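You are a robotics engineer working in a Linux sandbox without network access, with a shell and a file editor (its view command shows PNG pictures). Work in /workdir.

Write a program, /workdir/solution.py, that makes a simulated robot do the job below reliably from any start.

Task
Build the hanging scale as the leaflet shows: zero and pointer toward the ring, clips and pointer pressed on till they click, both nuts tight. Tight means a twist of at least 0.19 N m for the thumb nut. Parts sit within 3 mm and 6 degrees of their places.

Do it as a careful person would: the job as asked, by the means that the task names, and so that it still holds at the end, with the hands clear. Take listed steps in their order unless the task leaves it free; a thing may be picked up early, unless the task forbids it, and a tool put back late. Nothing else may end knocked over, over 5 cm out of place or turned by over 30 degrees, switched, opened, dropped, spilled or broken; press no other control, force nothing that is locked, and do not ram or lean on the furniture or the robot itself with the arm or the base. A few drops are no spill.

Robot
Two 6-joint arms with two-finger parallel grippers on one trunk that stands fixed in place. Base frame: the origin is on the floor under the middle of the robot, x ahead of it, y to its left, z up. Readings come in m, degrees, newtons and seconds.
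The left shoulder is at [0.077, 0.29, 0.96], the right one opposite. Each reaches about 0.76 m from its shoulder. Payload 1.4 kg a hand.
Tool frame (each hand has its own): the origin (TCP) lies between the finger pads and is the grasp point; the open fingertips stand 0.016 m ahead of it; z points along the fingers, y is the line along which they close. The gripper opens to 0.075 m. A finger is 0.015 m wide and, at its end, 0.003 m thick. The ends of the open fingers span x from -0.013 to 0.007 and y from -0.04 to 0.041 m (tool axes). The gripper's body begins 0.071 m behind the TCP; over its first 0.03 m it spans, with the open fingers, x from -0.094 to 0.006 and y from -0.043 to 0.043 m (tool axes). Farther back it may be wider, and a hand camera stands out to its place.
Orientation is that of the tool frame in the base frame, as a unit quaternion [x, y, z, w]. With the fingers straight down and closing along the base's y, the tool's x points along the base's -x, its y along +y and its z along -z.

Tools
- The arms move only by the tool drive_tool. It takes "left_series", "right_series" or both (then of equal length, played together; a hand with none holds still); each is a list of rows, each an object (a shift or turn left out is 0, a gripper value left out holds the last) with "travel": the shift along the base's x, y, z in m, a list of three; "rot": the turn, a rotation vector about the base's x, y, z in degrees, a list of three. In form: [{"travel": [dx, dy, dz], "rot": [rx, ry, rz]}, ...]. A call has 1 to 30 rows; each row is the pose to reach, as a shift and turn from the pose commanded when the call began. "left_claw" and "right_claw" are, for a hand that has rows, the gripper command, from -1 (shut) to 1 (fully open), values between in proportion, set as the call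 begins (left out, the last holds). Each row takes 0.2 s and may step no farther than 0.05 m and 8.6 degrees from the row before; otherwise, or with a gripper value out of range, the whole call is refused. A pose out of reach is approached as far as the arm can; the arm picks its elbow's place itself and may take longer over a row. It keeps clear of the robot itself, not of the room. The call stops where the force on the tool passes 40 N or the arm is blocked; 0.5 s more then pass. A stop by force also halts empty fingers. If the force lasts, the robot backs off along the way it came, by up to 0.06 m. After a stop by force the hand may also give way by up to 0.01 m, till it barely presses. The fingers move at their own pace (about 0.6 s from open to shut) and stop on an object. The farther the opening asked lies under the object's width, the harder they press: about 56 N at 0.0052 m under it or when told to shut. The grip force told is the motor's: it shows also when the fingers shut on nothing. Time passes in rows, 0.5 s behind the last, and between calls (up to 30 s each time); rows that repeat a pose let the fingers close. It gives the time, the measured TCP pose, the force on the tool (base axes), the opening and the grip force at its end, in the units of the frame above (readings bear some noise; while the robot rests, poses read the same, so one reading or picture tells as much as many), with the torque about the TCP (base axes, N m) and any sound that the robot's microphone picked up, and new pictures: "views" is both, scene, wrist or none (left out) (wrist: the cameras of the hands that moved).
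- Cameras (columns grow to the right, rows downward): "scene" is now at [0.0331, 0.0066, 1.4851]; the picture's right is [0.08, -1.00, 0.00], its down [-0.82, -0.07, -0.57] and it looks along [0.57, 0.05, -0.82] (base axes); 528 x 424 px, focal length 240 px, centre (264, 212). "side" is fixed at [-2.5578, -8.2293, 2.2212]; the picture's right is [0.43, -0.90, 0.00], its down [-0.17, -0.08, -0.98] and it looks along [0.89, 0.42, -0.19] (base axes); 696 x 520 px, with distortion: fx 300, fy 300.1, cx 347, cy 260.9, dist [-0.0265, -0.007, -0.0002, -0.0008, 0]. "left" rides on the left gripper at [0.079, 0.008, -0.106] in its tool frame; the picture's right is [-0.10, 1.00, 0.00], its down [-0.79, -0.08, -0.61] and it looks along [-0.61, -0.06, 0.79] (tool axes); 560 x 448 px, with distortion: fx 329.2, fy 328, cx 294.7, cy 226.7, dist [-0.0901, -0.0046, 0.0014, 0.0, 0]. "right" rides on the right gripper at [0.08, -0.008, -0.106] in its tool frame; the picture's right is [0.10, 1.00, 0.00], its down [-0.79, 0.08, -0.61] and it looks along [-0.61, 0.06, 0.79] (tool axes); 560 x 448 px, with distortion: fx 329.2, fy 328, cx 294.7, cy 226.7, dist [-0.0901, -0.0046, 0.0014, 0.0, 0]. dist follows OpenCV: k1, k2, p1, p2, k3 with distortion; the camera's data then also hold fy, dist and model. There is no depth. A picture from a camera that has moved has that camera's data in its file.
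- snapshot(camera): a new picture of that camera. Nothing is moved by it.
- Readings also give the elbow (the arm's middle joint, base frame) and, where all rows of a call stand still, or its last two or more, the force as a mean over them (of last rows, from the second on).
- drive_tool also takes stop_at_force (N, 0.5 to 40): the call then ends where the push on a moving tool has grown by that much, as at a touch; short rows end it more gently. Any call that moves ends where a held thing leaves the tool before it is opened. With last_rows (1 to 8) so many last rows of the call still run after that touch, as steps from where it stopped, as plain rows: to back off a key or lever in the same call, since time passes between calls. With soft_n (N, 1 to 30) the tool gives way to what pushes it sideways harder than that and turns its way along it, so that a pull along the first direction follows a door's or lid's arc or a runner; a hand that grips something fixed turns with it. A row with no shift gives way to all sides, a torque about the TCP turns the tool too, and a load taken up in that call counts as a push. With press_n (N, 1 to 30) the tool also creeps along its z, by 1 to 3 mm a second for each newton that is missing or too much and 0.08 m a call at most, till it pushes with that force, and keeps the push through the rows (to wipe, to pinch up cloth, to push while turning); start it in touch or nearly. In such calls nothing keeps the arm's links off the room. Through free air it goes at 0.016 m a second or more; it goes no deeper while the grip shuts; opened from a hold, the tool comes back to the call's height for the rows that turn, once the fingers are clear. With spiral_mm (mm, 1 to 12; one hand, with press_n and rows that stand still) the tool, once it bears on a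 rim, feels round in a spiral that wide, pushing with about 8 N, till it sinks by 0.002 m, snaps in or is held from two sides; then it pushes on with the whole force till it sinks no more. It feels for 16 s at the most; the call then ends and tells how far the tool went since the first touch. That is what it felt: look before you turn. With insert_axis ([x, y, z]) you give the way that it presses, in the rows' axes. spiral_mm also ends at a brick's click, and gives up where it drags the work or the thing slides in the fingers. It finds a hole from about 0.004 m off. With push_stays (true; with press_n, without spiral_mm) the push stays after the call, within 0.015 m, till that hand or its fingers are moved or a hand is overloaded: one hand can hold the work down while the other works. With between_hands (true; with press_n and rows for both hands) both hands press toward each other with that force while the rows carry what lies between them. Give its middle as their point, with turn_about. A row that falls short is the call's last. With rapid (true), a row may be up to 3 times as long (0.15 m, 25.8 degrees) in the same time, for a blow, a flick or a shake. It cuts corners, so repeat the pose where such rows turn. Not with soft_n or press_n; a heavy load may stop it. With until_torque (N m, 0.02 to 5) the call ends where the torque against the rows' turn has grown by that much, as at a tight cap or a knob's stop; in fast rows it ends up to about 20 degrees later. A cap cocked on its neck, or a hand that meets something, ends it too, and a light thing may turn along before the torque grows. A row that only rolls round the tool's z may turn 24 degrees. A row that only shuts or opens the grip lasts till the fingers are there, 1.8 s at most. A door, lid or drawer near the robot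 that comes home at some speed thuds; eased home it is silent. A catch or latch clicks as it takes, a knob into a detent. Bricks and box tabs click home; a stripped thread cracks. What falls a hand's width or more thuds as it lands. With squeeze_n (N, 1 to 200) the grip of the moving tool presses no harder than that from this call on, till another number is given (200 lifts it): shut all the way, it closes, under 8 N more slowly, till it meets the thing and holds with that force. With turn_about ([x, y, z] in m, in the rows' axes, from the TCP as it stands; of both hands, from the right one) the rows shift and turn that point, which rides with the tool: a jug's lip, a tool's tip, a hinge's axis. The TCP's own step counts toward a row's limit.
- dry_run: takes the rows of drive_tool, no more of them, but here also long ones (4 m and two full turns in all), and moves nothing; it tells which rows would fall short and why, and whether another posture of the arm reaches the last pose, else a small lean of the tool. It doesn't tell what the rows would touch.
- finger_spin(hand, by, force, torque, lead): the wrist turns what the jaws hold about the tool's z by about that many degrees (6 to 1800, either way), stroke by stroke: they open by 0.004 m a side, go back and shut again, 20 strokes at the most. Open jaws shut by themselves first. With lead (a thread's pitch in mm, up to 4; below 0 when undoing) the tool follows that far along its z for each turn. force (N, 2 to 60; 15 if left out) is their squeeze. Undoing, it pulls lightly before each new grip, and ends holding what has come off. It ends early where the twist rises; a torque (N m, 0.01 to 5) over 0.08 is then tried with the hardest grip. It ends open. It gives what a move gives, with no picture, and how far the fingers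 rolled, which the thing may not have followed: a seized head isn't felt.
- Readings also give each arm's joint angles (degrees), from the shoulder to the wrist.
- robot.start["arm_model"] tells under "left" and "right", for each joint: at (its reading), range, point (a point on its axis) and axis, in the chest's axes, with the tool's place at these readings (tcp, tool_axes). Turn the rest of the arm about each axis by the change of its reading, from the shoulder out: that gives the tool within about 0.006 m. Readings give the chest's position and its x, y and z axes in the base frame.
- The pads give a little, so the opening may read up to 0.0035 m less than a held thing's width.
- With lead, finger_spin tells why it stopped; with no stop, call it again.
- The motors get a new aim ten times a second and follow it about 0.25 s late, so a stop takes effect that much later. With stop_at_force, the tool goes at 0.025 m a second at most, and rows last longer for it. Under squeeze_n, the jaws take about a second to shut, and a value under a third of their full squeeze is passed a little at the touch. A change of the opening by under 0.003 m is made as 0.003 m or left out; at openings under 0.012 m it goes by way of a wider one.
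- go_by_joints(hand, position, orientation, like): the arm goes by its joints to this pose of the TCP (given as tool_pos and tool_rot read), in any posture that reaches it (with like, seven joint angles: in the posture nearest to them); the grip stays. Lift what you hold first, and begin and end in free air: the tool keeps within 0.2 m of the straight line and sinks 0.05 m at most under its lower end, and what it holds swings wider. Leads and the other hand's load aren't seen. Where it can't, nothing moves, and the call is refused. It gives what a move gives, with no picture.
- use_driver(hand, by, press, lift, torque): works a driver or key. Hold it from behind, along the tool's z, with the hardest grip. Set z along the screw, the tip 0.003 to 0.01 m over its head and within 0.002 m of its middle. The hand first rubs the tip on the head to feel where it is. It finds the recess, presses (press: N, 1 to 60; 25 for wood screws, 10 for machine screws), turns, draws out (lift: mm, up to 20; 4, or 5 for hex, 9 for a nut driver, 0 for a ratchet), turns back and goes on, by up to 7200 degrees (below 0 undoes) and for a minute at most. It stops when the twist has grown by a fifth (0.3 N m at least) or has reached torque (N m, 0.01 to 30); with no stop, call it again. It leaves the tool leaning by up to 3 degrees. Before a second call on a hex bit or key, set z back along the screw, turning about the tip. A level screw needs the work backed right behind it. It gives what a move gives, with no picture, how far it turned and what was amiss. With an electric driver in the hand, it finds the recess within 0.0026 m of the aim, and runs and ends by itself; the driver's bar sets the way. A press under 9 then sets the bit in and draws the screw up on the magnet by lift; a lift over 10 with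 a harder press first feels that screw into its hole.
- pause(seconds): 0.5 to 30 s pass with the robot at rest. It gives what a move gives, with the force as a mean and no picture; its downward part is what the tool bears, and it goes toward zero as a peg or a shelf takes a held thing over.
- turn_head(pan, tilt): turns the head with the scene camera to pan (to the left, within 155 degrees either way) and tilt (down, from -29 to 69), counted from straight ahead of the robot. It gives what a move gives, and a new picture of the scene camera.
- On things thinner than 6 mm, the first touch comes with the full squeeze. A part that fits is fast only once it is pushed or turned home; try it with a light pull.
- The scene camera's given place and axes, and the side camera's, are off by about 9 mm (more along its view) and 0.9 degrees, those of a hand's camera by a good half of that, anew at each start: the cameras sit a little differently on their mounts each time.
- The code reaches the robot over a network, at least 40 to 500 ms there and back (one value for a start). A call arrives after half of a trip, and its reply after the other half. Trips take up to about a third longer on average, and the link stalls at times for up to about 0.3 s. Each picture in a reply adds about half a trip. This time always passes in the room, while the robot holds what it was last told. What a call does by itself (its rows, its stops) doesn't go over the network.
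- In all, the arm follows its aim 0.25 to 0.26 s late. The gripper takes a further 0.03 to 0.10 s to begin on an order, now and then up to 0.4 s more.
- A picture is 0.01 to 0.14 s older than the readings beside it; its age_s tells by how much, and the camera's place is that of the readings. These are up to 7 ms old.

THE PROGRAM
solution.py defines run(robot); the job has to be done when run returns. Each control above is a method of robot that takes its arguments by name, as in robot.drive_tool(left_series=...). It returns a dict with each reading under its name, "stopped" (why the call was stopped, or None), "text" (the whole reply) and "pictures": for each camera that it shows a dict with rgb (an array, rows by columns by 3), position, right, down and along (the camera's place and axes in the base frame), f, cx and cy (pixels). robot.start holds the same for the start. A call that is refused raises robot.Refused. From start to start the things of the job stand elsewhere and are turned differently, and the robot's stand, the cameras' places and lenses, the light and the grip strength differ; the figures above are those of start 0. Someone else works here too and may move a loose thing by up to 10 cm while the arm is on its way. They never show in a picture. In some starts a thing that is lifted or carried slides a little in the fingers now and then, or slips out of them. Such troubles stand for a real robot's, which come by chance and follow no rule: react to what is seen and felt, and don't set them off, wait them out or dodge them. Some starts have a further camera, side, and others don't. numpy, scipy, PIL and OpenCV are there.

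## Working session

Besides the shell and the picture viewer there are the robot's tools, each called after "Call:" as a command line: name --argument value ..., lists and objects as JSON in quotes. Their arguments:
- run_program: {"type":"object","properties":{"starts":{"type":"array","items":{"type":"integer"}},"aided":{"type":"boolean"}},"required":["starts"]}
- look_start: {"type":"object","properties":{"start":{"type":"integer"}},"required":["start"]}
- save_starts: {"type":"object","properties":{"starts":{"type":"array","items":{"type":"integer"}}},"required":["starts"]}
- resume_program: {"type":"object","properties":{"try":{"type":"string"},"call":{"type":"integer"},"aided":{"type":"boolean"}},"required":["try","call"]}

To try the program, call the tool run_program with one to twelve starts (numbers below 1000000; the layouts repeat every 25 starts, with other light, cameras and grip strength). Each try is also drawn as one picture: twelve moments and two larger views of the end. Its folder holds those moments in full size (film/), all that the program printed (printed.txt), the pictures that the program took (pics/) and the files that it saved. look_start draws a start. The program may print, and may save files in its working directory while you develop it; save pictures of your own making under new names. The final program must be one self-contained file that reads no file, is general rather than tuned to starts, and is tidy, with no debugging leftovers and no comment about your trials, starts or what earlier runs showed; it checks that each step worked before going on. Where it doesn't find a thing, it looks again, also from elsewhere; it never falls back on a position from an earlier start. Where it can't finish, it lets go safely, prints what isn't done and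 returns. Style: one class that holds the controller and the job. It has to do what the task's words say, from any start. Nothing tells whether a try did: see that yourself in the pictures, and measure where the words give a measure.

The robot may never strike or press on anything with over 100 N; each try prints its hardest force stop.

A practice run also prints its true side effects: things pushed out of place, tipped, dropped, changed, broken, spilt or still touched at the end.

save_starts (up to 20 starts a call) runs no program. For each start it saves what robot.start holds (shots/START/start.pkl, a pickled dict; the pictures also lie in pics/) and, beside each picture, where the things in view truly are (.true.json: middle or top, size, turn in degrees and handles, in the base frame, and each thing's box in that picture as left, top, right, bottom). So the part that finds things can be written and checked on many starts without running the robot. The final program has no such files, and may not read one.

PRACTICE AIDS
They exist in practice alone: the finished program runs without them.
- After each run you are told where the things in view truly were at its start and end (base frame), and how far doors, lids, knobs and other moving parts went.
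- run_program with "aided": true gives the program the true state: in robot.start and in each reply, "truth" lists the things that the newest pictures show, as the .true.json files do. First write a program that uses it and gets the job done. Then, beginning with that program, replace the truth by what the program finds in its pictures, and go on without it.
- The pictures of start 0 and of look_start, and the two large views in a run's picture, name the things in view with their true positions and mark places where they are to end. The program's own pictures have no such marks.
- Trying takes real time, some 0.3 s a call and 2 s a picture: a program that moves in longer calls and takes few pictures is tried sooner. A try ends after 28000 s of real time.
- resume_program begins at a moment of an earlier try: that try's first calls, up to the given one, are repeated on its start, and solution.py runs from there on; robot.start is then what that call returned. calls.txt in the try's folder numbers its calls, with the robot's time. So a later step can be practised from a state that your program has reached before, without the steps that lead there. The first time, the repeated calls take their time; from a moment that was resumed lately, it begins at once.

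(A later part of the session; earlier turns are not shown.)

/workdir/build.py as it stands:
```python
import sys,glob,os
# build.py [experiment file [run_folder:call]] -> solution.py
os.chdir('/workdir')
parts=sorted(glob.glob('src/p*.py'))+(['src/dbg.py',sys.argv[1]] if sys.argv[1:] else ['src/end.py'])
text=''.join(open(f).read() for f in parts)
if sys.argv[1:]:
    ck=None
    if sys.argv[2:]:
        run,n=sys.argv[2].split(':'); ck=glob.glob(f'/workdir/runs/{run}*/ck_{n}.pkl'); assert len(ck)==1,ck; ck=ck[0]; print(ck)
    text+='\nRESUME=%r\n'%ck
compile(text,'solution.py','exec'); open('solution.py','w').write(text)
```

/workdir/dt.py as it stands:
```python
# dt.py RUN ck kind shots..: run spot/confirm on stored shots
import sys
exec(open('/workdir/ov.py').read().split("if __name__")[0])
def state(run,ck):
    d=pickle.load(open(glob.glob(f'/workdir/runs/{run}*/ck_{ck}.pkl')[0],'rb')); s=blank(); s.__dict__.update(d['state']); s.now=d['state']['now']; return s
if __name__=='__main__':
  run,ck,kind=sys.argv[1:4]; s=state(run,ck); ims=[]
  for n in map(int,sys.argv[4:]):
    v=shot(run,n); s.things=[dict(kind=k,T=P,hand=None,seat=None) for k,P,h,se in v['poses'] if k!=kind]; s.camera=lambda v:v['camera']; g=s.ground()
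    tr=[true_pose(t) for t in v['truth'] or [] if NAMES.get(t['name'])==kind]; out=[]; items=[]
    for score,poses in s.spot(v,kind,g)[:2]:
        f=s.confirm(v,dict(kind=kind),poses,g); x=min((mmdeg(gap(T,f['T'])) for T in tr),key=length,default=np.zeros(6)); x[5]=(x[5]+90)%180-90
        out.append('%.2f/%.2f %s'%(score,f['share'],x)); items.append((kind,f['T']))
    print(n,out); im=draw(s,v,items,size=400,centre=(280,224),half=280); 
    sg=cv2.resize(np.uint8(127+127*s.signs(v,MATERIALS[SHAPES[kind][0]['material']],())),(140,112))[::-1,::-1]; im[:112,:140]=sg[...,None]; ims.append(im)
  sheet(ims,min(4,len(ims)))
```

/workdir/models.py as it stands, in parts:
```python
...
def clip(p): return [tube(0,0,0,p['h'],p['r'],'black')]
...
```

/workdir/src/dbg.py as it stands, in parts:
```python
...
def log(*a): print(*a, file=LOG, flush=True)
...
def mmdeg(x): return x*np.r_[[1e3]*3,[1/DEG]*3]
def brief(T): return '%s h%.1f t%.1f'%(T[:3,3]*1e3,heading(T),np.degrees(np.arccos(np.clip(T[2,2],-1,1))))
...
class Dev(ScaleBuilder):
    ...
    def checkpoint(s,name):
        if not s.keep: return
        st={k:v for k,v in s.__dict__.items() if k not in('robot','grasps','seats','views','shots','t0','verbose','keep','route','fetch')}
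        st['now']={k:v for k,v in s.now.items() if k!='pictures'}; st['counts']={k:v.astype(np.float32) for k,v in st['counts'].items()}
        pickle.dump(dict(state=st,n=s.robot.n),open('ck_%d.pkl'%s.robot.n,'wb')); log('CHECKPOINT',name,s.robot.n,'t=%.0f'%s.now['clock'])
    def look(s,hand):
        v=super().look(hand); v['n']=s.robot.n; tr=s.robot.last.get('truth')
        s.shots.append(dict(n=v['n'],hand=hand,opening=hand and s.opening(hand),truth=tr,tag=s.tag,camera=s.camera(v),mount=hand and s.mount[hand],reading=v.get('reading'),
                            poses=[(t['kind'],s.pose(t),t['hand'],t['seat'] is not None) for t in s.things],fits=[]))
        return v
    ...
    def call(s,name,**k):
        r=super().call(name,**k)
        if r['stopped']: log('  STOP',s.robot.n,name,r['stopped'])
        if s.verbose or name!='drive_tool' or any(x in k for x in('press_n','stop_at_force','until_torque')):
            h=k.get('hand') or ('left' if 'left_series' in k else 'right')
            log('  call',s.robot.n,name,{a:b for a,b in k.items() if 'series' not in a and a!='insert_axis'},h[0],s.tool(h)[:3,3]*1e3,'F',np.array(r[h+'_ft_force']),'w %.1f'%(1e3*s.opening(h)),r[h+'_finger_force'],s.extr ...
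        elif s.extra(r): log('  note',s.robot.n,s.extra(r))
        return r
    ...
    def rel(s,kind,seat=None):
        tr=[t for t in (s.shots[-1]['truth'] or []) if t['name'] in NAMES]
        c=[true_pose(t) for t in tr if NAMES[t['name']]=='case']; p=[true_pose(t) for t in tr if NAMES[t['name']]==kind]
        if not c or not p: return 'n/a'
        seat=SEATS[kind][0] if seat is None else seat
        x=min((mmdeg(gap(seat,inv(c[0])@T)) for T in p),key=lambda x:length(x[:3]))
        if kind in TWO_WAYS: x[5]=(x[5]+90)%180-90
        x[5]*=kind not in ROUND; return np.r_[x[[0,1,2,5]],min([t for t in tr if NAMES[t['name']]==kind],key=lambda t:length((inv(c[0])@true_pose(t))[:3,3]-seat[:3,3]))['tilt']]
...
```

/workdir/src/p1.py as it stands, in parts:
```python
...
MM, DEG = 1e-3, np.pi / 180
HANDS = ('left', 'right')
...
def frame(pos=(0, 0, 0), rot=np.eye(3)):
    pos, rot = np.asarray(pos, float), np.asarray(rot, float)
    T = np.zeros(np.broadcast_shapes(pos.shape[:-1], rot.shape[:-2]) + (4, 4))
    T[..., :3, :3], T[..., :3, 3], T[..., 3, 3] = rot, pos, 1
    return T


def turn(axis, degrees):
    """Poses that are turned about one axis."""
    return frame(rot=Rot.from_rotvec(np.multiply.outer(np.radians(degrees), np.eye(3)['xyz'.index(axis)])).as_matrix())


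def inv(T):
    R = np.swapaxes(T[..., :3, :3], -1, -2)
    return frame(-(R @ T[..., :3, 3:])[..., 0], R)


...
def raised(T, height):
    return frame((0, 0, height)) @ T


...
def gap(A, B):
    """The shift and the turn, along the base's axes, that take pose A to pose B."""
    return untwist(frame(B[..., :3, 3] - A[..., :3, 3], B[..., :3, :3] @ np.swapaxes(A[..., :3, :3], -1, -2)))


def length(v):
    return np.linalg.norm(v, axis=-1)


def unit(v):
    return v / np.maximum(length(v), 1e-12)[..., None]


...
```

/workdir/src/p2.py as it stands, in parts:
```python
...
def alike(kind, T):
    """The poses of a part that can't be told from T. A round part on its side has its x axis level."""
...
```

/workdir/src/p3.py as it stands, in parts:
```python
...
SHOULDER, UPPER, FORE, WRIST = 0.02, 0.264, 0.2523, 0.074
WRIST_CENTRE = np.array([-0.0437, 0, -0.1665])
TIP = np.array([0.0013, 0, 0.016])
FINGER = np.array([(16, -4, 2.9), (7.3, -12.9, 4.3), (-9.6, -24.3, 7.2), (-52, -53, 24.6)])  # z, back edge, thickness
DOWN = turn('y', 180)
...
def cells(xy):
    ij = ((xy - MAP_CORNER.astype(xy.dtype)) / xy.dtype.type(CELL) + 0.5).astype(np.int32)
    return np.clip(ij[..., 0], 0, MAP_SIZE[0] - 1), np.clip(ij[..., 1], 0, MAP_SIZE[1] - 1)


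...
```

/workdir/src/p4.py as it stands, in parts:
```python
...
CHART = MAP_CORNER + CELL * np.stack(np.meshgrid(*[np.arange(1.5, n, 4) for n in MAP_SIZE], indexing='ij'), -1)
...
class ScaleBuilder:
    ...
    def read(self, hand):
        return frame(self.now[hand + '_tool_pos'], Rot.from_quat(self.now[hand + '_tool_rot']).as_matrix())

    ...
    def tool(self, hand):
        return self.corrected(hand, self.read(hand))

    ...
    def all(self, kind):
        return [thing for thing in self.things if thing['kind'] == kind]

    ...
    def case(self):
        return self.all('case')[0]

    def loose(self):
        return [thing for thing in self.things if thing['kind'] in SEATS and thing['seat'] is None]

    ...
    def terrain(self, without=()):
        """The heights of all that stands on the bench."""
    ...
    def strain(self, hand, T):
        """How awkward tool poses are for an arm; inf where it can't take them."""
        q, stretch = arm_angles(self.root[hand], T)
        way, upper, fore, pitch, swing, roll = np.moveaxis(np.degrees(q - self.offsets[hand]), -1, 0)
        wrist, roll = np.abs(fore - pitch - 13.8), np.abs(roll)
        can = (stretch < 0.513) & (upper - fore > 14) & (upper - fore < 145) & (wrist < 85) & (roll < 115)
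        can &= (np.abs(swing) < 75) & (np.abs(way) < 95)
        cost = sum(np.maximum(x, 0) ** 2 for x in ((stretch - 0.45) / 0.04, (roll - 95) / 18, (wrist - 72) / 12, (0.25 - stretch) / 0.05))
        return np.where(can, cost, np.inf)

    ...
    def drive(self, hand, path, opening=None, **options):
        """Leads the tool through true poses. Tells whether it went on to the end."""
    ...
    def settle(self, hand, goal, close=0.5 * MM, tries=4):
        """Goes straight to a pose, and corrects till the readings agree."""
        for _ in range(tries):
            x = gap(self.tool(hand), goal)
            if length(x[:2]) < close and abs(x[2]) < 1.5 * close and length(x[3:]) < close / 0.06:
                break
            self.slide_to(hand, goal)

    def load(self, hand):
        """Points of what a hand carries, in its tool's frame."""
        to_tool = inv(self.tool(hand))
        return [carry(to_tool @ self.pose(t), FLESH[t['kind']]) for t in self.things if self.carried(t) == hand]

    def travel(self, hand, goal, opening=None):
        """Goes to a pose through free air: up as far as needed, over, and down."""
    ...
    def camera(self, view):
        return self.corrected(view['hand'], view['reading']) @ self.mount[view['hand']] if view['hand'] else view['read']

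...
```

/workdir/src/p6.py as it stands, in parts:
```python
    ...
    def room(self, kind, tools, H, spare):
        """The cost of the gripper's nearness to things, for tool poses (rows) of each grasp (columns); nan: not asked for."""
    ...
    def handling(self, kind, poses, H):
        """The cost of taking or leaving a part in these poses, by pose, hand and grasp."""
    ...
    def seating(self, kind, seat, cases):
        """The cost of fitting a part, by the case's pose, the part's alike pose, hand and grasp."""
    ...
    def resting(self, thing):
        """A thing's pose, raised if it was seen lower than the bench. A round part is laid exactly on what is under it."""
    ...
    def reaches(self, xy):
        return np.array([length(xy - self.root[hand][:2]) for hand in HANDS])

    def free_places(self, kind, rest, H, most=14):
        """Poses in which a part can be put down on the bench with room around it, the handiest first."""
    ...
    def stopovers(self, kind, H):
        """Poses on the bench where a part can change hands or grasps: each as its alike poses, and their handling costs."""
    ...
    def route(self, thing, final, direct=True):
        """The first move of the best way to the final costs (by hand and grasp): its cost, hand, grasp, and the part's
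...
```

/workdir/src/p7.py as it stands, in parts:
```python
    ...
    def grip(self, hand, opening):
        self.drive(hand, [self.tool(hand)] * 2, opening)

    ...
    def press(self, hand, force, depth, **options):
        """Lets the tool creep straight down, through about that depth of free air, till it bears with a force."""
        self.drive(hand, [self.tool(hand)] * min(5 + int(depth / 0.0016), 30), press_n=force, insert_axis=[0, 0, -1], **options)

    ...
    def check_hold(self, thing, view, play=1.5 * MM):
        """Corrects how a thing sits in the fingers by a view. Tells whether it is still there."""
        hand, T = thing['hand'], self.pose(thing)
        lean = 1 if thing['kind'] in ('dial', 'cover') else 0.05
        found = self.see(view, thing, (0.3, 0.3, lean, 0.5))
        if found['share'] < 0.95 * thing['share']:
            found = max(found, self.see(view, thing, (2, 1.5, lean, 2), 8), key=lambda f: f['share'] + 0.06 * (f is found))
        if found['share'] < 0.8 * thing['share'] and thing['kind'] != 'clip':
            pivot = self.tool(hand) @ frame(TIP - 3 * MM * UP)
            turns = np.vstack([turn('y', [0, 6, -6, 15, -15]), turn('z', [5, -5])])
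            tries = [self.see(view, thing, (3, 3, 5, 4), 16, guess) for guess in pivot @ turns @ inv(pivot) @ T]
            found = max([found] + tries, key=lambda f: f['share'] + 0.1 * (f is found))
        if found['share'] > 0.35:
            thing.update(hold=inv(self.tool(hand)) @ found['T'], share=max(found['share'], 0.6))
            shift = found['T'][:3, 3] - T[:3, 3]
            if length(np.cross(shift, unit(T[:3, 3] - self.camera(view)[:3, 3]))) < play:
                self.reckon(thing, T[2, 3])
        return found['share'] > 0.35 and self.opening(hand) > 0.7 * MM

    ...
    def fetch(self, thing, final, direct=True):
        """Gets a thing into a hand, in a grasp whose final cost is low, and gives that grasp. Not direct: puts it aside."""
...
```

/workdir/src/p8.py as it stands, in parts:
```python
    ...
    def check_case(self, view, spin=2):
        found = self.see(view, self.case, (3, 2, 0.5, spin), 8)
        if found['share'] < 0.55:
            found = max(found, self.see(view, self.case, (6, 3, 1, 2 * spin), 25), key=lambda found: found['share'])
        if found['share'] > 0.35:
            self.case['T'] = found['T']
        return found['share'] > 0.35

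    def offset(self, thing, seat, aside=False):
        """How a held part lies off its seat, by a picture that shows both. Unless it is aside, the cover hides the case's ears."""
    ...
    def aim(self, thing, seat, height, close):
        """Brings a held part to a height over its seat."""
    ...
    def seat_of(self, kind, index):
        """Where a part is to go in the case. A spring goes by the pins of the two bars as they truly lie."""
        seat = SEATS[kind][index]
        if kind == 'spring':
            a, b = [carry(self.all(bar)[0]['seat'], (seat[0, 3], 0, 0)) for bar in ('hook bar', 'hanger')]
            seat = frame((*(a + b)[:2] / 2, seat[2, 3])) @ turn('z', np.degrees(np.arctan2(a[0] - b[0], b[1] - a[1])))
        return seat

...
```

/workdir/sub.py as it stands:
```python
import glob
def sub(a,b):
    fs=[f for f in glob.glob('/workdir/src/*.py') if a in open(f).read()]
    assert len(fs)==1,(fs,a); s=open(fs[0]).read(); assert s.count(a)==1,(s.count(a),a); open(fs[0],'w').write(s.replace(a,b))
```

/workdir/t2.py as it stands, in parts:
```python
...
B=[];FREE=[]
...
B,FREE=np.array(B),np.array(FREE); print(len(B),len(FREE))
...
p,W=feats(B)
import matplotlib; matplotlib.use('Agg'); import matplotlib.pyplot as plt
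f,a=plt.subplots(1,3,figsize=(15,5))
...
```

```bash
cd /workdir && python - <<'E'
from sub import sub
sub("""WRIST_CENTRE = np.array([-0.0437, 0, -0.1665])
""","""WRIST_CENTRE = np.array([-0.0437, 0, -0.1665])
BULK = np.array([(x, k * y, z) for x, y, z in ((105, 23, -115), (-97, 47, -54), (-95, 60, -200), (0, 40, 16)) for k in (1, -1)]) * MM
""")
sub("""        can &= (np.abs(swing) < 75) & (np.abs(way) < 95)
        cost = sum(np.maximum(x, 0) ** 2 for x in ((stretch - 0.45) / 0.04, (roll - 95) / 18, (wrist - 72) / 12, (0.25 - stretch) / 0.05))
""","""        ahead = (T[..., 0, :3] @ BULK.T).min(-1) + T[..., 0, 3]  # of the robot's own body
        can &= (np.abs(swing) < 75) & (np.abs(way) < 95) & (ahead > 0.168)
        excess = (stretch - 0.45) / 0.04, (roll - 95) / 18, (wrist - 72) / 12, (0.25 - stretch) / 0.05, (0.195 - ahead) / 0.015
        cost = sum(np.maximum(x, 0) ** 2 for x in excess)
""")
sub("""            if length(np.cross(shift, unit(T[:3, 3] - self.camera(view)[:3, 3]))) < play:
""","""            if length(np.cross(shift, unit(T[:3, 3] - self.camera(view)[:3, 3]))) < play and thing['kind'] != 'cover':
""")
src=open('t2.py').read().split('import matplotlib')[0]
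exec(src)
print(np.sort((B[:,0,:3]@BULK.T).min(-1)+B[:,0,3])[-12:]*1e3)
E
cat > exp/nut.py <<'E'
def experiment(s):
    kind,index='nut',0
    final=s.seating(kind,index,s.case['T'][None])[0]; log('final',final.min((0,2)), s.seating(kind,1,s.case['T'][None])[0].min((0,2)))
    thing=min((t for t in s.loose() if t['kind']==kind),key=lambda t:s.route(t,final.min(0))[0])
    grasp=s.fetch(thing,final.min(0)); hand=thing['hand']
    seat=alike(kind,s.seat_of(kind,index))[final[:,HANDS.index(hand),grasp].argmin()]
    s.travel(hand,raised(s.case['T']@seat,.02)@inv(thing['hold'])); s.aim(thing,seat,.02,1.5*MM)
    s.settle(hand, raised(s.case['T'] @ seat, .014) @ inv(thing['hold']), MM, 2)
    s.aim(thing,seat,.014,.6*MM); s.myseat=seat; s.checkpoint('over')
    s.press(hand,4,.008); s.offset(thing,seat); s.checkpoint('on')
    for k in range(4):
        s.call('finger_spin',hand=hand,by=1440,lead=1,torque=.3)
        v=s.look(hand); log('true',s.rel('nut',seat),[(t['name'],t['centre'],t['yaw']) for t in s.shots[-1]['truth'] if 'case' in t['name']],s.now['clock'])
E
python build.py exp/nut.py 030:782
```

```text
117 22
[171.2 171.4 171.7 173.1 173.3 175.9 176.9 178.4 178.6 178.7 179.4 181.9]
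/workdir/runs/030_start0/ck_782.pkl
```

Call:
resume_program --try "runs/030_start0" --call 782 --aided true

```text
start 0: the program ran to its end; ended at 1641 s after 0 calls; force stops 0; side effects: none; picture: runs/032_start0/film.png
truly, at the start (base frame, m): ring hanger middle [0.416, -0.203, 0.748], turned 169.0 degrees; hook bar middle [0.584, -0.107, 0.748], turned -85.0 degrees; coil spring middle [0.441, 0.048, 0.746], turned -1.0 degrees; coil spring middle [0.728, 0.085, 0.746], turned 120.0 degrees; brass pinion middle [0.47, 0.295, 0.778], turned -90.0 degrees; bearing bridge middle [0.456, 0.444, 0.76], turned -92.0 degrees; scale dial middle [0.685, -0.309, 0.745], turned 174.0 degrees; glazed cover middle [0.717, 0.446, 0.755], turned 55.0 degrees; scale pointer middle [0.468, -0.356, 0.746], turned -115.0 degrees; push clip middle [0.358, 0.332, 0.746], turned -82.0 degrees; thumb nut middle [0.372, 0.186, 0.753], turned 129.0 degrees; push clip middle [0.47, 0.582, 0.746], turned -164.0 degrees; thumb nut middle [0.392, 0.029, 0.753], turned 124.0 degrees; scale case middle [0.575, 0.1, 0.791], turned -90.0 degrees
truly, at the end (base frame, m): ring hanger middle [0.419, -0.002, 0.752], turned -166.0 degrees; hook bar middle [0.38, 0.147, 0.752], turned -166.0 degrees; scale dial middle [0.395, 0.089, 0.787], turned -172.0 degrees; glazed cover middle [0.396, 0.088, 0.801], turned 15.0 degrees; scale pointer middle [0.401, 0.067, 0.803], turned -165.0 degrees; thumb nut middle [0.378, -0.101, 0.753], turned 0.0 degrees; thumb nut middle [0.453, -0.11, 0.756], turned -74.0 degrees; scale case middle [0.396, 0.088, 0.773], turned -165.0 degrees
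ERR RuntimeError('the nut is out of reach')
0 views, clock 1640 calls 782 cpu 2 MB 132
```

```bash
cd /workdir && python lg.py 032 -a | cut -c1-1500 | tail -30; grep finger_spin runs/032*/log.txt | cut -c1-600
```

```text
== 032_start0

final [0.2 inf] [0 0]
<route inf left 0 tilt 90 from [381.2 -89.3 753.4] h1.3 t90.0 to None cpu 0.4
<route inf left 0 tilt 180 from [451.6 -108.3 740.8] h15.0 t0.0 to None cpu 0.4
> draw_near nut [call 782]
Traceback (most recent call last):; File "solution.py", line 1745, in run; File "solution.py", line 1778, in experiment; File "solution.py", line 1551, in fetch; File "solution.py", line 1530, in draw_near
RuntimeError: the nut is out of reach
```

```bash
cd /workdir && python - <<'E'
from sub import sub
sub("(ahead > 0.168)","(ahead > 0.183)")
sub("(0.195 - ahead) / 0.015","(0.205 - ahead) / 0.015")
E
cat > t3.py <<'E'
exec(open('/workdir/dt.py').read().split("if __name__=='__main__':\n  run")[0])
s=state('030',782); kind='nut'
print([(t['kind'],t['seat'] is not None) for t in s.things])
final=s.seating(kind,0,s.case['T'][None])[0]
for t in s.loose():
    H=s.terrain([t]); first=s.handling(kind,alike(kind,s.resting(t)),H); print(brief(t['T']),first.min((0,2)),t.get('misses'))
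stops=s.stopovers(kind,H)
print(len(stops))
for p,c in stops[:16]: print(brief(p[0]),c.min((0,2)))
print(brief(s.site),s.bare.sum(),s.top.sum())
im=np.dstack([s.bare*255,s.top*128,np.clip((H[cells(CHART)]-s.bench)*8000,0,255)]).astype(np.uint8)
cv2.imwrite('v/a.png',cv2.resize(im[::-1,::-1],None,fx=2.5,fy=2.5,interpolation=0))
E
python t3.py
```

```text
[('case', False), ('cradle', False), ('board', False), ('pinion', True), ('dial', True), ('hook bar', True), ('hanger', True), ('bridge', True), ('spring', True), ('pointer', True), ('nut', False), ('nut', False), ('clip', True), ('clip', True), ('spring', True), ('cover', True)]
[381.2 -89.4 754.7] h1.3 t88.3 [0.7 0.1] 0
[ 451.6 -108.3  740.9] h15.0 t0.0 [0.3 0. ] 0
196
[ 450.2 -419.7  740.8] h0.0 t0.0 [inf  0.]
[ 450.2 -179.7  740.8] h0.0 t0.0 [1.1 0. ]
[ 474.2 -299.7  740.8] h0.0 t0.0 [7.4 0. ]
[ 498.2 -371.7  740.8] h0.0 t0.0 [inf  0.]
[ 498.2 -227.7  740.8] h0.0 t0.0 [3.4 0. ]
[ 426.2 -251.7  740.8] h0.0 t0.0 [2.5 0. ]
[ 426.2 -347.7  740.8] h0.0 t0.0 [inf  0.]
[ 402.3 -467.7  740.8] h0.0 t0.0 [inf 0.2]
[ 498.2 -131.7  740.8] h0.0 t0.0 [1.1 0. ]
[ 378.3 -203.8  740.8] h0.0 t0.0 [0.7 0. ]
[ 378.3 -395.7  740.8] h0.0 t0.0 [inf  0.]
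[ 522.3 -443.8  740.8] h0.0 t0.0 [inf  0.]
[ 546.2 -323.8  740.8] h0.0 t0.0 [inf  0.]
[ 378.3 -299.7  740.8] h0.0 t0.0 [3.1 0. ]
[ 450.2 -419.7  773.7] h0.0 t180.0 [inf  0.]
[ 450.2 -179.7  773.7] h0.0 t180.0 [inf  0.]
[391.8  85.4 739.6] h-164.7 t0.0 70613 30932
```

View /workdir/v/a.png

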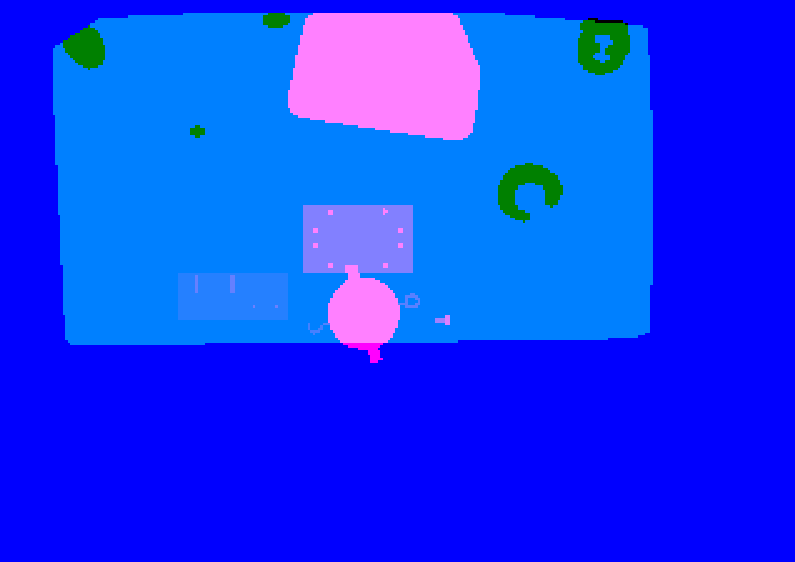

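```bash
cd /workdir && python - <<'E'
from sub import sub
sub("""    def free_places(self, kind, rest, H, most=14):
        \"\"\"Poses in which a part can be put down on the bench with room around it, the handiest first.\"\"\"""","""    def free_places(self, kind, rest, H):
        \"\"\"Poses in which a part can be put down on the bench with room around it: some for each hand, some for both.\"\"\"""")
sub("""        merit = np.minimum(room[i, j].min(1), 0.06) - 0.25 * np.abs(self.reaches(grid).min(0) - 0.4) - 0.3 * (np.abs(grid[:, 1]) - 0.45).clip(0)
        picked = np.zeros((0, 2))
        for xy in grid[free][np.argsort(-merit[free])]:
            if len(picked) < most and (length(picked - xy) > 0.06).all():
                picked = np.vstack([picked, xy])
""","""        merit, picked = np.minimum(room[i, j].min(1), 0.05) - 0.3 * (np.abs(grid[:, 1]) - 0.45).clip(0), np.zeros((0, 2))
        for most, reach in zip((4, 9, 14), (self.reaches(grid).max(0), *self.reaches(grid))):
            for xy in grid[free][np.argsort((0.3 * np.abs(reach - 0.39) - merit)[free])]:
                if len(picked) < most and (length(picked - xy) > 0.055).all():
                    picked = np.vstack([picked, xy])
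""")
E
python t3.py | sed -n 5,18p; python build.py exp/nut.py 030:782
```

```text
[ 378.3 -203.8  740.8] h0.0 t0.0 [0.7 0. ]
[ 474.2 -131.7  740.8] h0.0 t0.0 [0.8 0. ]
[522.3 -83.7 740.8] h0.0 t0.0 [0.9 0. ]
[ 450.2 -203.8  740.8] h0.0 t0.0 [1.6 0. ]
[450.2 228.3 740.8] h0.0 t0.0 [ 0. inf]
[570.2 300.3 740.8] h0.0 t0.0 [ 0. inf]
[570.2 372.2 740.8] h0.0 t0.0 [ 0. inf]
[570.2 444.3 740.8] h0.0 t0.0 [ 0. inf]
[642.2 300.3 740.8] h0.0 t0.0 [0.5 inf]
[ 450.2 -371.7  740.8] h0.0 t0.0 [inf  0.]
[ 426.2 -443.8  740.8] h0.0 t0.0 [inf  0.]
[ 450.2 -275.7  740.8] h0.0 t0.0 [4. 0.]
[ 498.2 -323.8  740.8] h0.0 t0.0 [inf  0.]
[ 402.3 -323.8  740.8] h0.0 t0.0 [6.4 0. ]
/workdir/runs/030_start0/ck_782.pkl
```

Call:
resume_program --try "runs/030_start0" --call 782 --aided true

```text
start 0: the program ran to its end; ended at 1785 s after 49 calls; force stops 0; side effects: scale nut1 is still touched; picture: runs/033_start0/film.png
truly, at the start (base frame, m): ring hanger middle [0.416, -0.203, 0.748], turned 169.0 degrees; hook bar middle [0.584, -0.107, 0.748], turned -85.0 degrees; coil spring middle [0.441, 0.048, 0.746], turned -1.0 degrees; coil spring middle [0.728, 0.085, 0.746], turned 120.0 degrees; brass pinion middle [0.47, 0.295, 0.778], turned -90.0 degrees; bearing bridge middle [0.456, 0.444, 0.76], turned -92.0 degrees; scale dial middle [0.685, -0.309, 0.745], turned 174.0 degrees; glazed cover middle [0.717, 0.446, 0.755], turned 55.0 degrees; scale pointer middle [0.468, -0.356, 0.746], turned -115.0 degrees; push clip middle [0.358, 0.332, 0.746], turned -82.0 degrees; thumb nut middle [0.372, 0.186, 0.753], turned 129.0 degrees; push clip middle [0.47, 0.582, 0.746], turned -164.0 degrees; thumb nut middle [0.392, 0.029, 0.753], turned 124.0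 degrees; scale case middle [0.575, 0.1, 0.791], turned -90.0 degrees
truly, at the end (base frame, m): ring hanger middle [0.425, 0.0, 0.752], turned -168.0 degrees; hook bar middle [0.392, 0.151, 0.752], turned -168.0 degrees; brass pinion middle [0.405, 0.091, 0.774], turned -136.0 degrees; scale dial middle [0.405, 0.092, 0.787], turned -174.0 degrees; glazed cover middle [0.406, 0.092, 0.801], turned 12.0 degrees; scale pointer middle [0.41, 0.07, 0.803], turned -168.0 degrees; thumb nut middle [0.378, -0.101, 0.753], turned 0.0 degrees; thumb nut middle [0.509, 0.114, 0.818], turned -177.0 degrees; scale case middle [0.405, 0.091, 0.773], turned -168.0 degrees; leaflet middle [0.932, 0.037, 0.873], turned -98.0 degrees
17 views, clock 1784 calls 831 cpu 4 MB 140
```

```bash
cd /workdir && python lg.py 033 -a | cut -c1-1100 | tail -30; grep finger_spin runs/033*/log.txt | cut -c1-600
```

```text
== 033_start0

final [0.2 inf] [0 0]
<route 10.1 right 31 tilt 37 from [381.2 -89.3 753.4] h1.3 t90.0 to [378.3 -131.7 740.8] h45.0 t0.0 cpu 0.4
<route 4.7 left 28 tilt 30 from [451.6 -108.3 740.8] h60.0 t0.0 to [450.2 228.3 740.8] h0.0 t0.0 cpu 0.4
> take nut [call 782]; lower left 2.6 Fz 2.6; grip w 24.0;< take True
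> put nut [call 793]; lower left -3.6 Fz 3.7; grip w 42.0
<route 0.2 left 24 tilt 0 from [450.3 231.9 740.8] h-0.0 t0.0 to None cpu 0.0
> take nut [call 801]; lower left -0.9 Fz 0.7; grip w 24.3;< take True; offset #813 [-3.1 1.4 17.7 -3.7 1.1 4.8] true [-1.6 4 21 -0 1 ]; offset #816 [0.8 0.9 19.3 -0.1 -0.1 -0 ] true [2.9 1.7 23 -0 3 ]; offset #818 [1 1 14.1 0 -0 -0.1] true [2.9 1.7 17 -0 3 ]; offset #821 [-0.3 0.1 13.3 -0 0.1 -0.1] true [1.7 1 17 -0 3 ]
CHECKPOINT over 821 t=1709; call 822 {4} l [498 113.9 842.7] F [5.5 -1.1 5.6] w 24.3 56.8 ; offset #823 [-1 0.5 7.4 0.5 0.4 0.2] true [0.7 1.3 11 -0 3 ]
CHECKPOINT on 823 t=1713; STOP 824 finger_spin the arm has no room for the strokes; call 824 finger_spin {'hand': 'left', 'by': 1440, 'lead': 1, 'torque': 0.3} l [504 109.3 836.1] F [6.6 -2.6 0.2] w 25.3 14.3 fingers rolled: 203.0 | strokes: 5 | stopped: the arm has no room for the strokes
true [0.7 -0.1 6 0 0 ] [('scale case', [0.405, 0.091, 0.773], -168.0)] 1744.6; STOP 826 finger_spin the grip shut on nothing; call 826 finger_spin {'hand': 'left', 'by': 1440, 'lead': 1, 'torque': 0.3} l [494 104.2 833.2] F [-1 -0.1 0.1] w 0.5 0.3 fingers rolled: 2.0 | strokes: 2 | stopped: the grip shut on nothing
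true [-0.5 -0.9 6 0 0 ] [('scale case', [0.405, 0.091, 0.773], -168.0)] 1777.7; STOP 828 finger_spin the jaws are shut, and hold nothing; call 828 finger_spin {'hand': 'left', 'by': 1440, 'lead': 1, 'torque': 0.3} l [494 104.2 833.2] F [-0.6 0 0 ] w 0.5 0.2 fingers rolled: 0.0 | strokes: 0 | stopped: the jaws are shut, and hold nothing
true [-0.5 -0.9 6 0 0 ] [('scale case', [0.405, 0.091, 0.773], -168.0)] 1780.9; STOP 830 finger_spin the jaws are shut, and hold nothing; call 830 finger_spin {'hand': 'left', 'by': 1440, 'lead': 1, 'torque': 0.3} l [494 104.2 833.2] F [-0.4 0 -0.2] w 0.5 0.3 fingers rolled: 0.0 | strokes: 0 | stopped: the jaws are shut, and hold nothing
true [-0.5 -0.9 6 0 0 ] [('scale case', [0.405, 0.091, 0.773], -168.0)] 1784.2

  STOP 824 finger_spin the arm has no room for the strokes
  call 824 finger_spin {'hand': 'left', 'by': 1440, 'lead': 1, 'torque': 0.3} l [504.  109.3 836.1] F [ 6.6 -2.6  0.2] w 25.3 14.3 fingers rolled: 203.0 | strokes: 5 | stopped: the arm has no room for the strokes
  STOP 826 finger_spin the grip shut on nothing
  call 826 finger_spin {'hand': 'left', 'by': 1440, 'lead': 1, 'torque': 0.3} l [494.  104.2 833.2] F [-1.  -0.1  0.1] w 0.5 0.3 fingers rolled: 2.0 | strokes: 2 | stopped: the grip shut on nothing
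  STOP 828 finger_spin the jaws are shut, and hold nothing
  call 828 finger_spin {'hand': 'left', 'by': 1440, 'lead': 1, 'torque': 0.3} l [494.  104.2 833.2] F [-0.6  0.   0. ] w 0.5 0.2 fingers rolled: 0.0 | strokes: 0 | stopped: the jaws are shut, and hold nothing
  STOP 830 finger_spin the jaws are shut, and hold nothing
  call 830 finger_spin {'hand': 'left', 'by': 1440, 'lead': 1, 'torque': 0.3} l [494.  104.2 833.2] F [-0.4  0.  -0.2] w 0.5 0.3 fingers rolled: 0.0 | strokes: 0 | stopped: the jaws are shut, and hold nothing
```

```bash
cd /workdir
cat > exp/spin.py <<'E'
def experiment(s):
    thing=[t for t in s.things if t['hand']][0]; hand=thing['hand']; seat=s.myseat
    def tr(): 
        T=s.shots[-1]['truth']; return [(t['name'][-4:],t['centre'],t['yaw']) for t in T if 'case' in t['name'] or 'nut' in t['name'] and t['centre'][2]>.78]
    s.press(hand,7,0,spiral_mm=3); s.offset(thing,seat); log(tr())
    G=frame((0,0,.025))@DOWN@frame(-TIP)
    def tools(): return s.case['T']@seat@turn('z',np.arange(0,-720,-7.5))@G
    log(np.minimum(s.strain(hand,tools()[:48]),99))
    cost=np.lib.stride_tricks.sliding_window_view(s.strain(hand,tools()),13).mean(1); a=cost.argmin(); log('window',a,cost[a],'now',length(gap(tools(),s.tool(hand))[:48,3:]).argmin())
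    s.grip(hand,.036); thing.update(hand=None,seat=raised(seat,.006))
    for k in range(30):
        P=tools(); i=length(gap(P,s.tool(hand))[:,3:])+1e-3*abs(np.arange(96)-a); i=i.argmin()
        s.drive(hand,[s.tool(hand)]*2+list(P[i:a:-1] if i>a else P[i:a])+[P[a]],.036)
        s.check_case(s.look(hand)); log('stroke',k,tr(),s.rel('nut',seat))
        P=tools(); s.settle(hand,P[a],MM,2)
        s.grip(hand,0)
        ok=s.drive(hand,P[a+1:a+13],until_torque=.3); log('   tq',s.now[hand+'_wrist_torque'],mmdeg(gap(P[a+12],s.tool(hand))))
        if k%5==4 or not ok: s.checkpoint('stroke')
        if not ok: s.look(hand); log(tr()); break
E
python build.py exp/spin.py 033:823
```

```text
/workdir/runs/033_start0/ck_823.pkl
```

Call:
resume_program --try "runs/033_start0" --call 823 --aided true

```text
start 0: the program ran to its end; ended at 2110 s after 176 calls; force stops 0; side effects: none; picture: runs/034_start0/film.png
truly, at the start (base frame, m): ring hanger middle [0.416, -0.203, 0.748], turned 169.0 degrees; hook bar middle [0.584, -0.107, 0.748], turned -85.0 degrees; coil spring middle [0.441, 0.048, 0.746], turned -1.0 degrees; coil spring middle [0.728, 0.085, 0.746], turned 120.0 degrees; brass pinion middle [0.47, 0.295, 0.778], turned -90.0 degrees; bearing bridge middle [0.456, 0.444, 0.76], turned -92.0 degrees; scale dial middle [0.685, -0.309, 0.745], turned 174.0 degrees; glazed cover middle [0.717, 0.446, 0.755], turned 55.0 degrees; scale pointer middle [0.468, -0.356, 0.746], turned -115.0 degrees; push clip middle [0.358, 0.332, 0.746], turned -82.0 degrees; thumb nut middle [0.372, 0.186, 0.753], turned 129.0 degrees; push clip middle [0.47, 0.582, 0.746], turned -164.0 degrees; thumb nut middle [0.392, 0.029, 0.753], turned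 124.0 degrees; scale case middle [0.575, 0.1, 0.791], turned -90.0 degrees
truly, at the end (base frame, m): ring hanger middle [0.419, -0.002, 0.752], turned -166.0 degrees; hook bar middle [0.38, 0.147, 0.752], turned -166.0 degrees; brass pinion middle [0.396, 0.088, 0.774], turned -134.0 degrees; scale dial middle [0.395, 0.089, 0.787], turned -172.0 degrees; glazed cover middle [0.396, 0.088, 0.801], turned 15.0 degrees; scale pointer middle [0.401, 0.067, 0.803], turned -165.0 degrees; thumb nut middle [0.378, -0.101, 0.753], turned 0.0 degrees; thumb nut middle [0.514, 0.083, 0.769], turned -21.0 degrees; scale case middle [0.396, 0.088, 0.773], turned -165.0 degrees; leaflet middle [0.932, 0.037, 0.873], turned -98.0 degrees
31 views, clock 2109 calls 999 cpu 7 MB 143
```

```bash
cd /workdir && grep -v '  see\|grip w\|CHECK' runs/034*/log.txt | sed 's/drive_tool//; s/  */ /g' | cut -c1-330 | head -70
```

```text
 call 824 {'press_n': 7, 'spiral_mm': 3} l [498.7 116.8 841.8] F [-6.2 0.6 7.5] w 24.3 56.3 the left tool went since the first touch: [0.0001, 0.0003, 0.0001]
 offset #825 [-0.9 1.1 7.4 2. 0.4 -0.4] true [ 0.7 1.3 11. -0. 5. ]
[(' nut', [0.498, 0.114, 0.823], 30.0), ('case', [0.396, 0.088, 0.773], -165.0)]
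[99. 99. 99. 99. 99. 99. 99. 99. 99. 99. 0.5 0.1 0. 0.1 0.2 0.3 0.5 0.6 0.8 1. 1.2 1.4 1.5 1.6 1.7 1.7 1.7 1.6 1.5 1.4 1.2 1. 0.8 0.6 0.5 0.3 0.2 0.1 0. 0. 0.4 1.1 99.
 99. 99. 99. 99. 99. ]
window 29 0.5864908093373717 now 12
stroke 0 [('case', [0.396, 0.088, 0.773], -165.0)] [ -6.7 35.4 -43. 0. 72. ]
 call 832 {'until_torque': 0.3} l [496.8 114.1 836.7] F [ 8.9 -4.8 -0.6] w 0.0 41.1 
 tq [0.03, 0.06, 0.03] [-0.4 0.7 -0. 0. 0.4 0.3]
stroke 1 [('case', [0.396, 0.088, 0.773], -165.0)] [ -6.7 35.4 -43. 0. 72. ]
 call 837 {'until_torque': 0.3} l [498.4 115.4 835.6] F [ 7. -3.7 -0.1] w 0.0 42.6 
 tq [0.0, 0.03, 0.06] [ 0.1 0.5 -0.9 0.2 0.4 0.6]
stroke 2 [('case', [0.396, 0.088, 0.773], -165.0)] [ -6.7 35.4 -43. 0. 72. ]
 call 842 {'until_torque': 0.3} l [498.3 114.9 837.2] F [ 6.7 -4.5 -0.2] w 0.0 43.0 
 tq [0.07, 0.04, 0.04] [0.1 0. 0.8 0.2 0.7 0.3]
stroke 3 [('case', [0.396, 0.088, 0.773], -165.0)] [ -6.7 35.4 -43. 0. 72. ]
 call 848 {'until_torque': 0.3} l [496.6 115.7 834.3] F [ 6.8 -3.2 -1.1] w 0.0 43.5 
 tq [-0.02, 0.06, 0.04] [-1.7 0.2 -2.1 0.2 0.4 0.6]
stroke 4 [('case', [0.396, 0.088, 0.773], -165.0)] [ -6.7 35.4 -43. 0. 72. ]
 call 854 {'until_torque': 0.3} l [498.7 115.9 836.5] F [ 8.4 -6. -0.1] w 0.0 42.9 
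 tq [0.0, 0.04, 0.02] [ 0.4 0.4 -0.3 0.2 0.5 0.4]
stroke 5 [('case', [0.396, 0.088, 0.773], -165.0)] [ -6.7 35.4 -43. 0. 72. ]
 call 860 {'until_torque': 0.3} l [498.1 115.6 836.7] F [ 5.6 -3.9 -0.5] w 0.0 43.0 
 tq [0.01, 0.04, 0.04] [-0.3 -0.2 -0.5 0.2 0.6 0.5]
stroke 6 [('case', [0.396, 0.088, 0.773], -165.0)] [ -6.7 35.4 -43. 0. 72. ]
 call 864 {'until_torque': 0.3} l [496.6 115.9 835.3] F [ 7.7 -3.2 -1.5] w 0.0 43.5 
 tq [0.01, 0.04, 0.06] [-2.1 0.4 -2.1 0.3 -0. 0.3]
stroke 7 [('case', [0.396, 0.088, 0.773], -165.0)] [ -6.7 35.4 -43. 0. 72. ]
 call 870 {'until_torque': 0.3} l [500. 114.7 837. ] F [-4.4 2.7 -1.7] w 0.0 43.1 
 tq [-0.03, -0.09, 0.01] [ 1.4 -0.6 0.2 -0.1 0.4 0.3]
stroke 8 [('case', [0.396, 0.088, 0.773], -165.0)] [ -6.7 35.4 -43. 0. 72. ]
 call 876 {'until_torque': 0.3} l [498.6 114.8 836. ] F [ 7.4 -3.8 -0.7] w 0.0 42.6 
 tq [-0.01, 0.0, 0.05] [ 0.2 -0.2 -0.5 0.3 0.5 0.5]
stroke 9 [('case', [0.396, 0.088, 0.773], -165.0)] [ -6.7 35.4 -43. 0. 72. ]
 call 882 {'until_torque': 0.3} l [498.9 114.6 838.4] F [ 7.1 -4.4 0.1] w 0.0 43.4 
 tq [0.04, 0.03, 0.03] [ 0.3 -0.5 1.3 -0. 0.8 0.5]
stroke 10 [('case', [0.396, 0.088, 0.773], -165.0)] [ -6.7 35.4 -43. 0. 72. ]
 call 888 {'until_torque': 0.3} l [498.8 114. 836.6] F [ 7.9 -4.9 -1.5] w 0.0 43.1 
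 tq [0.02, 0.02, 0.05] [ 0.4 -1.1 0.2 -0.1 0.4 0.7]
stroke 11 [('case', [0.396, 0.088, 0.773], -165.0)] [ -6.7 35.4 -43. 0. 72. ]
 call 894 {'until_torque': 0.3} l [497.2 115.8 834.3] F [ 7.1 -5. -0.2] w 0.0 43.3 
 tq [0.0, 0.07, 0.07] [-0.9 0.4 -2. 0.3 0.3 0.5]
stroke 12 [('case', [0.396, 0.088, 0.773], -165.0)] [ -6.7 35.4 -43. 0. 72. ]
 call 900 {'until_torque': 0.3} l [498.9 114.6 836.6] F [ 7.3 -4.2 -1.1] w 0.0 43.0 
 tq [-0.01, 0.09, -0.02] [ 0.3 -0.7 -0. -0.1 0.5 0.1]
stroke 13 [('case', [0.396, 0.088, 0.773], -165.0)] [ -6.7 35.4 -43. 0. 72. ]
 call 906 {'until_torque': 0.3} l [498.1 116.2 835. ] F [ 5.8 -3.4 0.5] w 0.0 42.7 
 tq [0.04, 0.0, 0.07] [ 0.2 0.7 -1.6 0.1 0.3 0.7]
stroke 14 [('case', [0.396, 0.088, 0.773], -165.0)] [ -6.7 35.4 -43. 0. 72. ]
 call 912 {'until_torque': 0.3} l [498.7 115.2 836.9] F [ 3.7 -2.4 -1.7] w 0.0 42.7 
 tq [0.02, -0.04, 0.07] [ 0.3 -0.2 0.1 -0.1 0.4 0.5]
stroke 15 [('case', [0.396, 0.088, 0.773], -165.0)] [ -6.7 35.4 -43. 0. 72. ]
 call 918 {'until_torque': 0.3} l [497.7 115.9 835.2] F [ 7.9 -4.6 -2.1] w 0.0 43.0 
 tq [-0.01, 0.03, 0.08] [-1. 0.4 -1.5 0.2 0.4 0.4]
stroke 16 [('case', [0.396, 0.088, 0.773], -165.0)] [ -6.7 35.4 -43. 0. 72. ]
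 call 924 {'until_torque': 0.3} l [498.6 115.2 836.6] F [ 6.6 -5.5 -0.7] w 0.0 43.4 
 tq [0.04, 0.05, 0.03] [ 0.3 -0.1 -0.1 0.1 0.9 0.5]
stroke 17 [('case', [0.396, 0.088, 0.773], -165.0)] [ -6.7 35.4 -43. 0. 72. ]
 call 930 {'until_torque': 0.3} l [496.5 116. 834.1] F [ 8.4 -4.8 -1.9] w 0.0 43.0 
 tq [-0.03, 0.06, 0.07] [-1.9 0.4 -2.8 0.3 0.4 0.3]
stroke 18 [('case', [0.396, 0.088, 0.773], -165.0)] [ -6.7 35.4 -43. 0. 72. ]
 call 936 {'until_torque': 0.3} l [495.4 115.8 834.5] F [ 0.2 -2. 0.1] w 0.0 43.3 
 tq [-0.01, 0.02, 0.06] [-2.8 0.7 -2.4 0.1 0.3 0.7]
stroke 19 [('case', [0.396, 0.088, 0.773], -165.0)] [ -6.7 35.4 -43. 0. 72. ]
 call 942 {'until_torque': 0.3} l [498.2 117. 836.3] F [ 6.8 -4.3 -1.9] w 0.0 43.3 
 tq [0.02, 0.01, 0.03] [-0.5 1.5 -0.5 0. 0.2 0.5]
stroke 20 [('case', [0.396, 0.088, 0.773], -165.0)] [ -6.7 35.4 -43. 0. 72. ]
 call 947 {'until_torque': 0.3} l [498.2 116.1 837.6] F [ 9. -6.6 -0.8] w 0.0 42.8 
 tq [0.0, 0.07, 0.06] [0. 0.6 1.1 0. 0.2 0.6]
stroke 21 [('case', [0.396, 0.088, 0.773], -165.0)] [ -6.7 35.4 -43. 0. 72. ]
```

```bash
cd /workdir && python ov.py 033 3 460 812::110 821::110 823:-:110 ; cp v/a.png v/b.png; python - <<'E'
import pickle
S=pickle.load(open('runs/033_start0/shots.pkl','rb')); print([(x['n'],x['tag']) for x in S])
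for x in S: print(x['n'],[(t['centre'],t['tilt']) for t in x['truth'] if 'nut' in t['name'] and t['centre'][1]>-.1])
E
python lg.py 033 "> take nut .call 801" "CHECKPOINT on" -v -a | cut -c1-150
```

```text
[(784, 'take'), (786, 'take'), (793, 'take'), (795, 'put'), (801, 'put'), (803, 'take'), (805, 'take'), (810, 'take'), (813, 'take'), (816, 'take'), (818, 'take'), (821, 'take'), (823, 'take'), (825, 'take'), (827, 'take'), (829, 'take'), (831, 'take')]
784 []
786 []
793 []
795 [([0.451, 0.233, 0.779], 0)]
801 [([0.45, 0.232, 0.756], 0)]
803 [([0.45, 0.232, 0.756], 0)]
805 [([0.45, 0.232, 0.756], 0)]
810 [([0.451, 0.232, 0.784], 1)]
813 [([0.501, 0.112, 0.833], 1)]
816 [([0.496, 0.113, 0.835], 3)]
818 [([0.496, 0.113, 0.829], 3)]
821 [([0.497, 0.114, 0.829], 3)]
823 [([0.498, 0.114, 0.823], 3)]
825 [([0.508, 0.113, 0.818], 0)]
827 [([0.509, 0.114, 0.818], 0)]
829 [([0.509, 0.114, 0.818], 0)]
831 [([0.509, 0.114, 0.818], 0)]
== 033_start0

> take nut [call 801]
 see #803 l nut 0.63 48 [0.2 2.8 0 -0.1 0 -0 ]
 see #805 l nut 0.55 47 [-0.2 0.8 -0 -0 -0 -0 ]
 lower left -0.9 Fz 0.7
 grip w 24.3
 see #810 l nut 0.9 78 [1.9 -2.6 -1.2 1.1 1.1 -5 ]*;< take True
 see #813 l nut 0.79 62 [1.6 -0.1 -2.9 3.4 -0.6 5 ]*
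 see #813 l case 0.69 308 [-2.3 -0.2 0.1 -0.4 -0.4 0.2]
 offset #813 [-3.1 1.4 17.7 -3.7 1.1 4.8] true [-1.6 4 21 -0 1 ]
 see #816 l nut 0.74 60 [0.5 -0 0.1 -0 0 -0 ]
 see #816 l case 0.82 307 [0.4 0.4 0.9 -0.1 -0.1 0 ]
 offset #816 [0.8 0.9 19.3 -0.1 -0.1 -0 ] true [2.9 1.7 23 -0 3 ]
 see #818 l nut 0.76 61 [0.2 -0.1 -0.1 0 0 0 ]
 see #818 l case 0.79 291 [0.8 0.1 0.1 -0.1 -0 0.1]
 offset #818 [1 1 14.1 0 -0 -0.1] true [2.9 1.7 17 -0 3 ]
 see #821 l nut 0.75 58 [0.2 0.2 0.2 -0 0 -0 ]
 see #821 l case 0.84 299 [-0.2 0.3 0.2 -0 0 -0 ]
 offset #821 [-0.3 0.1 13.3 -0 0.1 -0.1] true [1.7 1 17 -0 3 ]
CHECKPOINT over 821 t=1709
 call 822 {4} l [498 113.9 842.7] F [5.5 -1.1 5.6] w 24.3 56.8 
 see #823 l nut 0.73 58 [-0.2 0.1 0 -0 0 -0 ]
 see #823 l case 0.86 297 [-1.2 -0.7 -1.2 -0.1 0.3 -0.2]
 offset #823 [-1 0.5 7.4 0.5 0.4 0.2] true [0.7 1.3 11 -0 3 ]
CHECKPOINT on 823 t=1713Traceback (most recent call last):
  File "/workdir/ov.py", line 13, in <module>
    a=a.split(':'); v=shot(run,int(a[0])); s=blank(); s.mount={v['hand']:v['mount']}
                      ~~~~^^^^^^^^^^^^^^^
  File "/workdir/ov.py", line 5, in shot
    d=glob.glob(f'/workdir/runs/{run}*')[0]; S=pickle.load(open(d+'/shots.pkl','rb')); m=[x for x in S if x['n']==n][0]
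                                                                                         ~~~~~~~~~~~~~~~~~~~~~~~~~~~^^^
IndexError: list index out of range
```

```bash
cd /workdir && python ov.py 033 3 420 805::100 810::100 813::100 821::100 821:-:100 823:-:100
```

```text
(no output)
```

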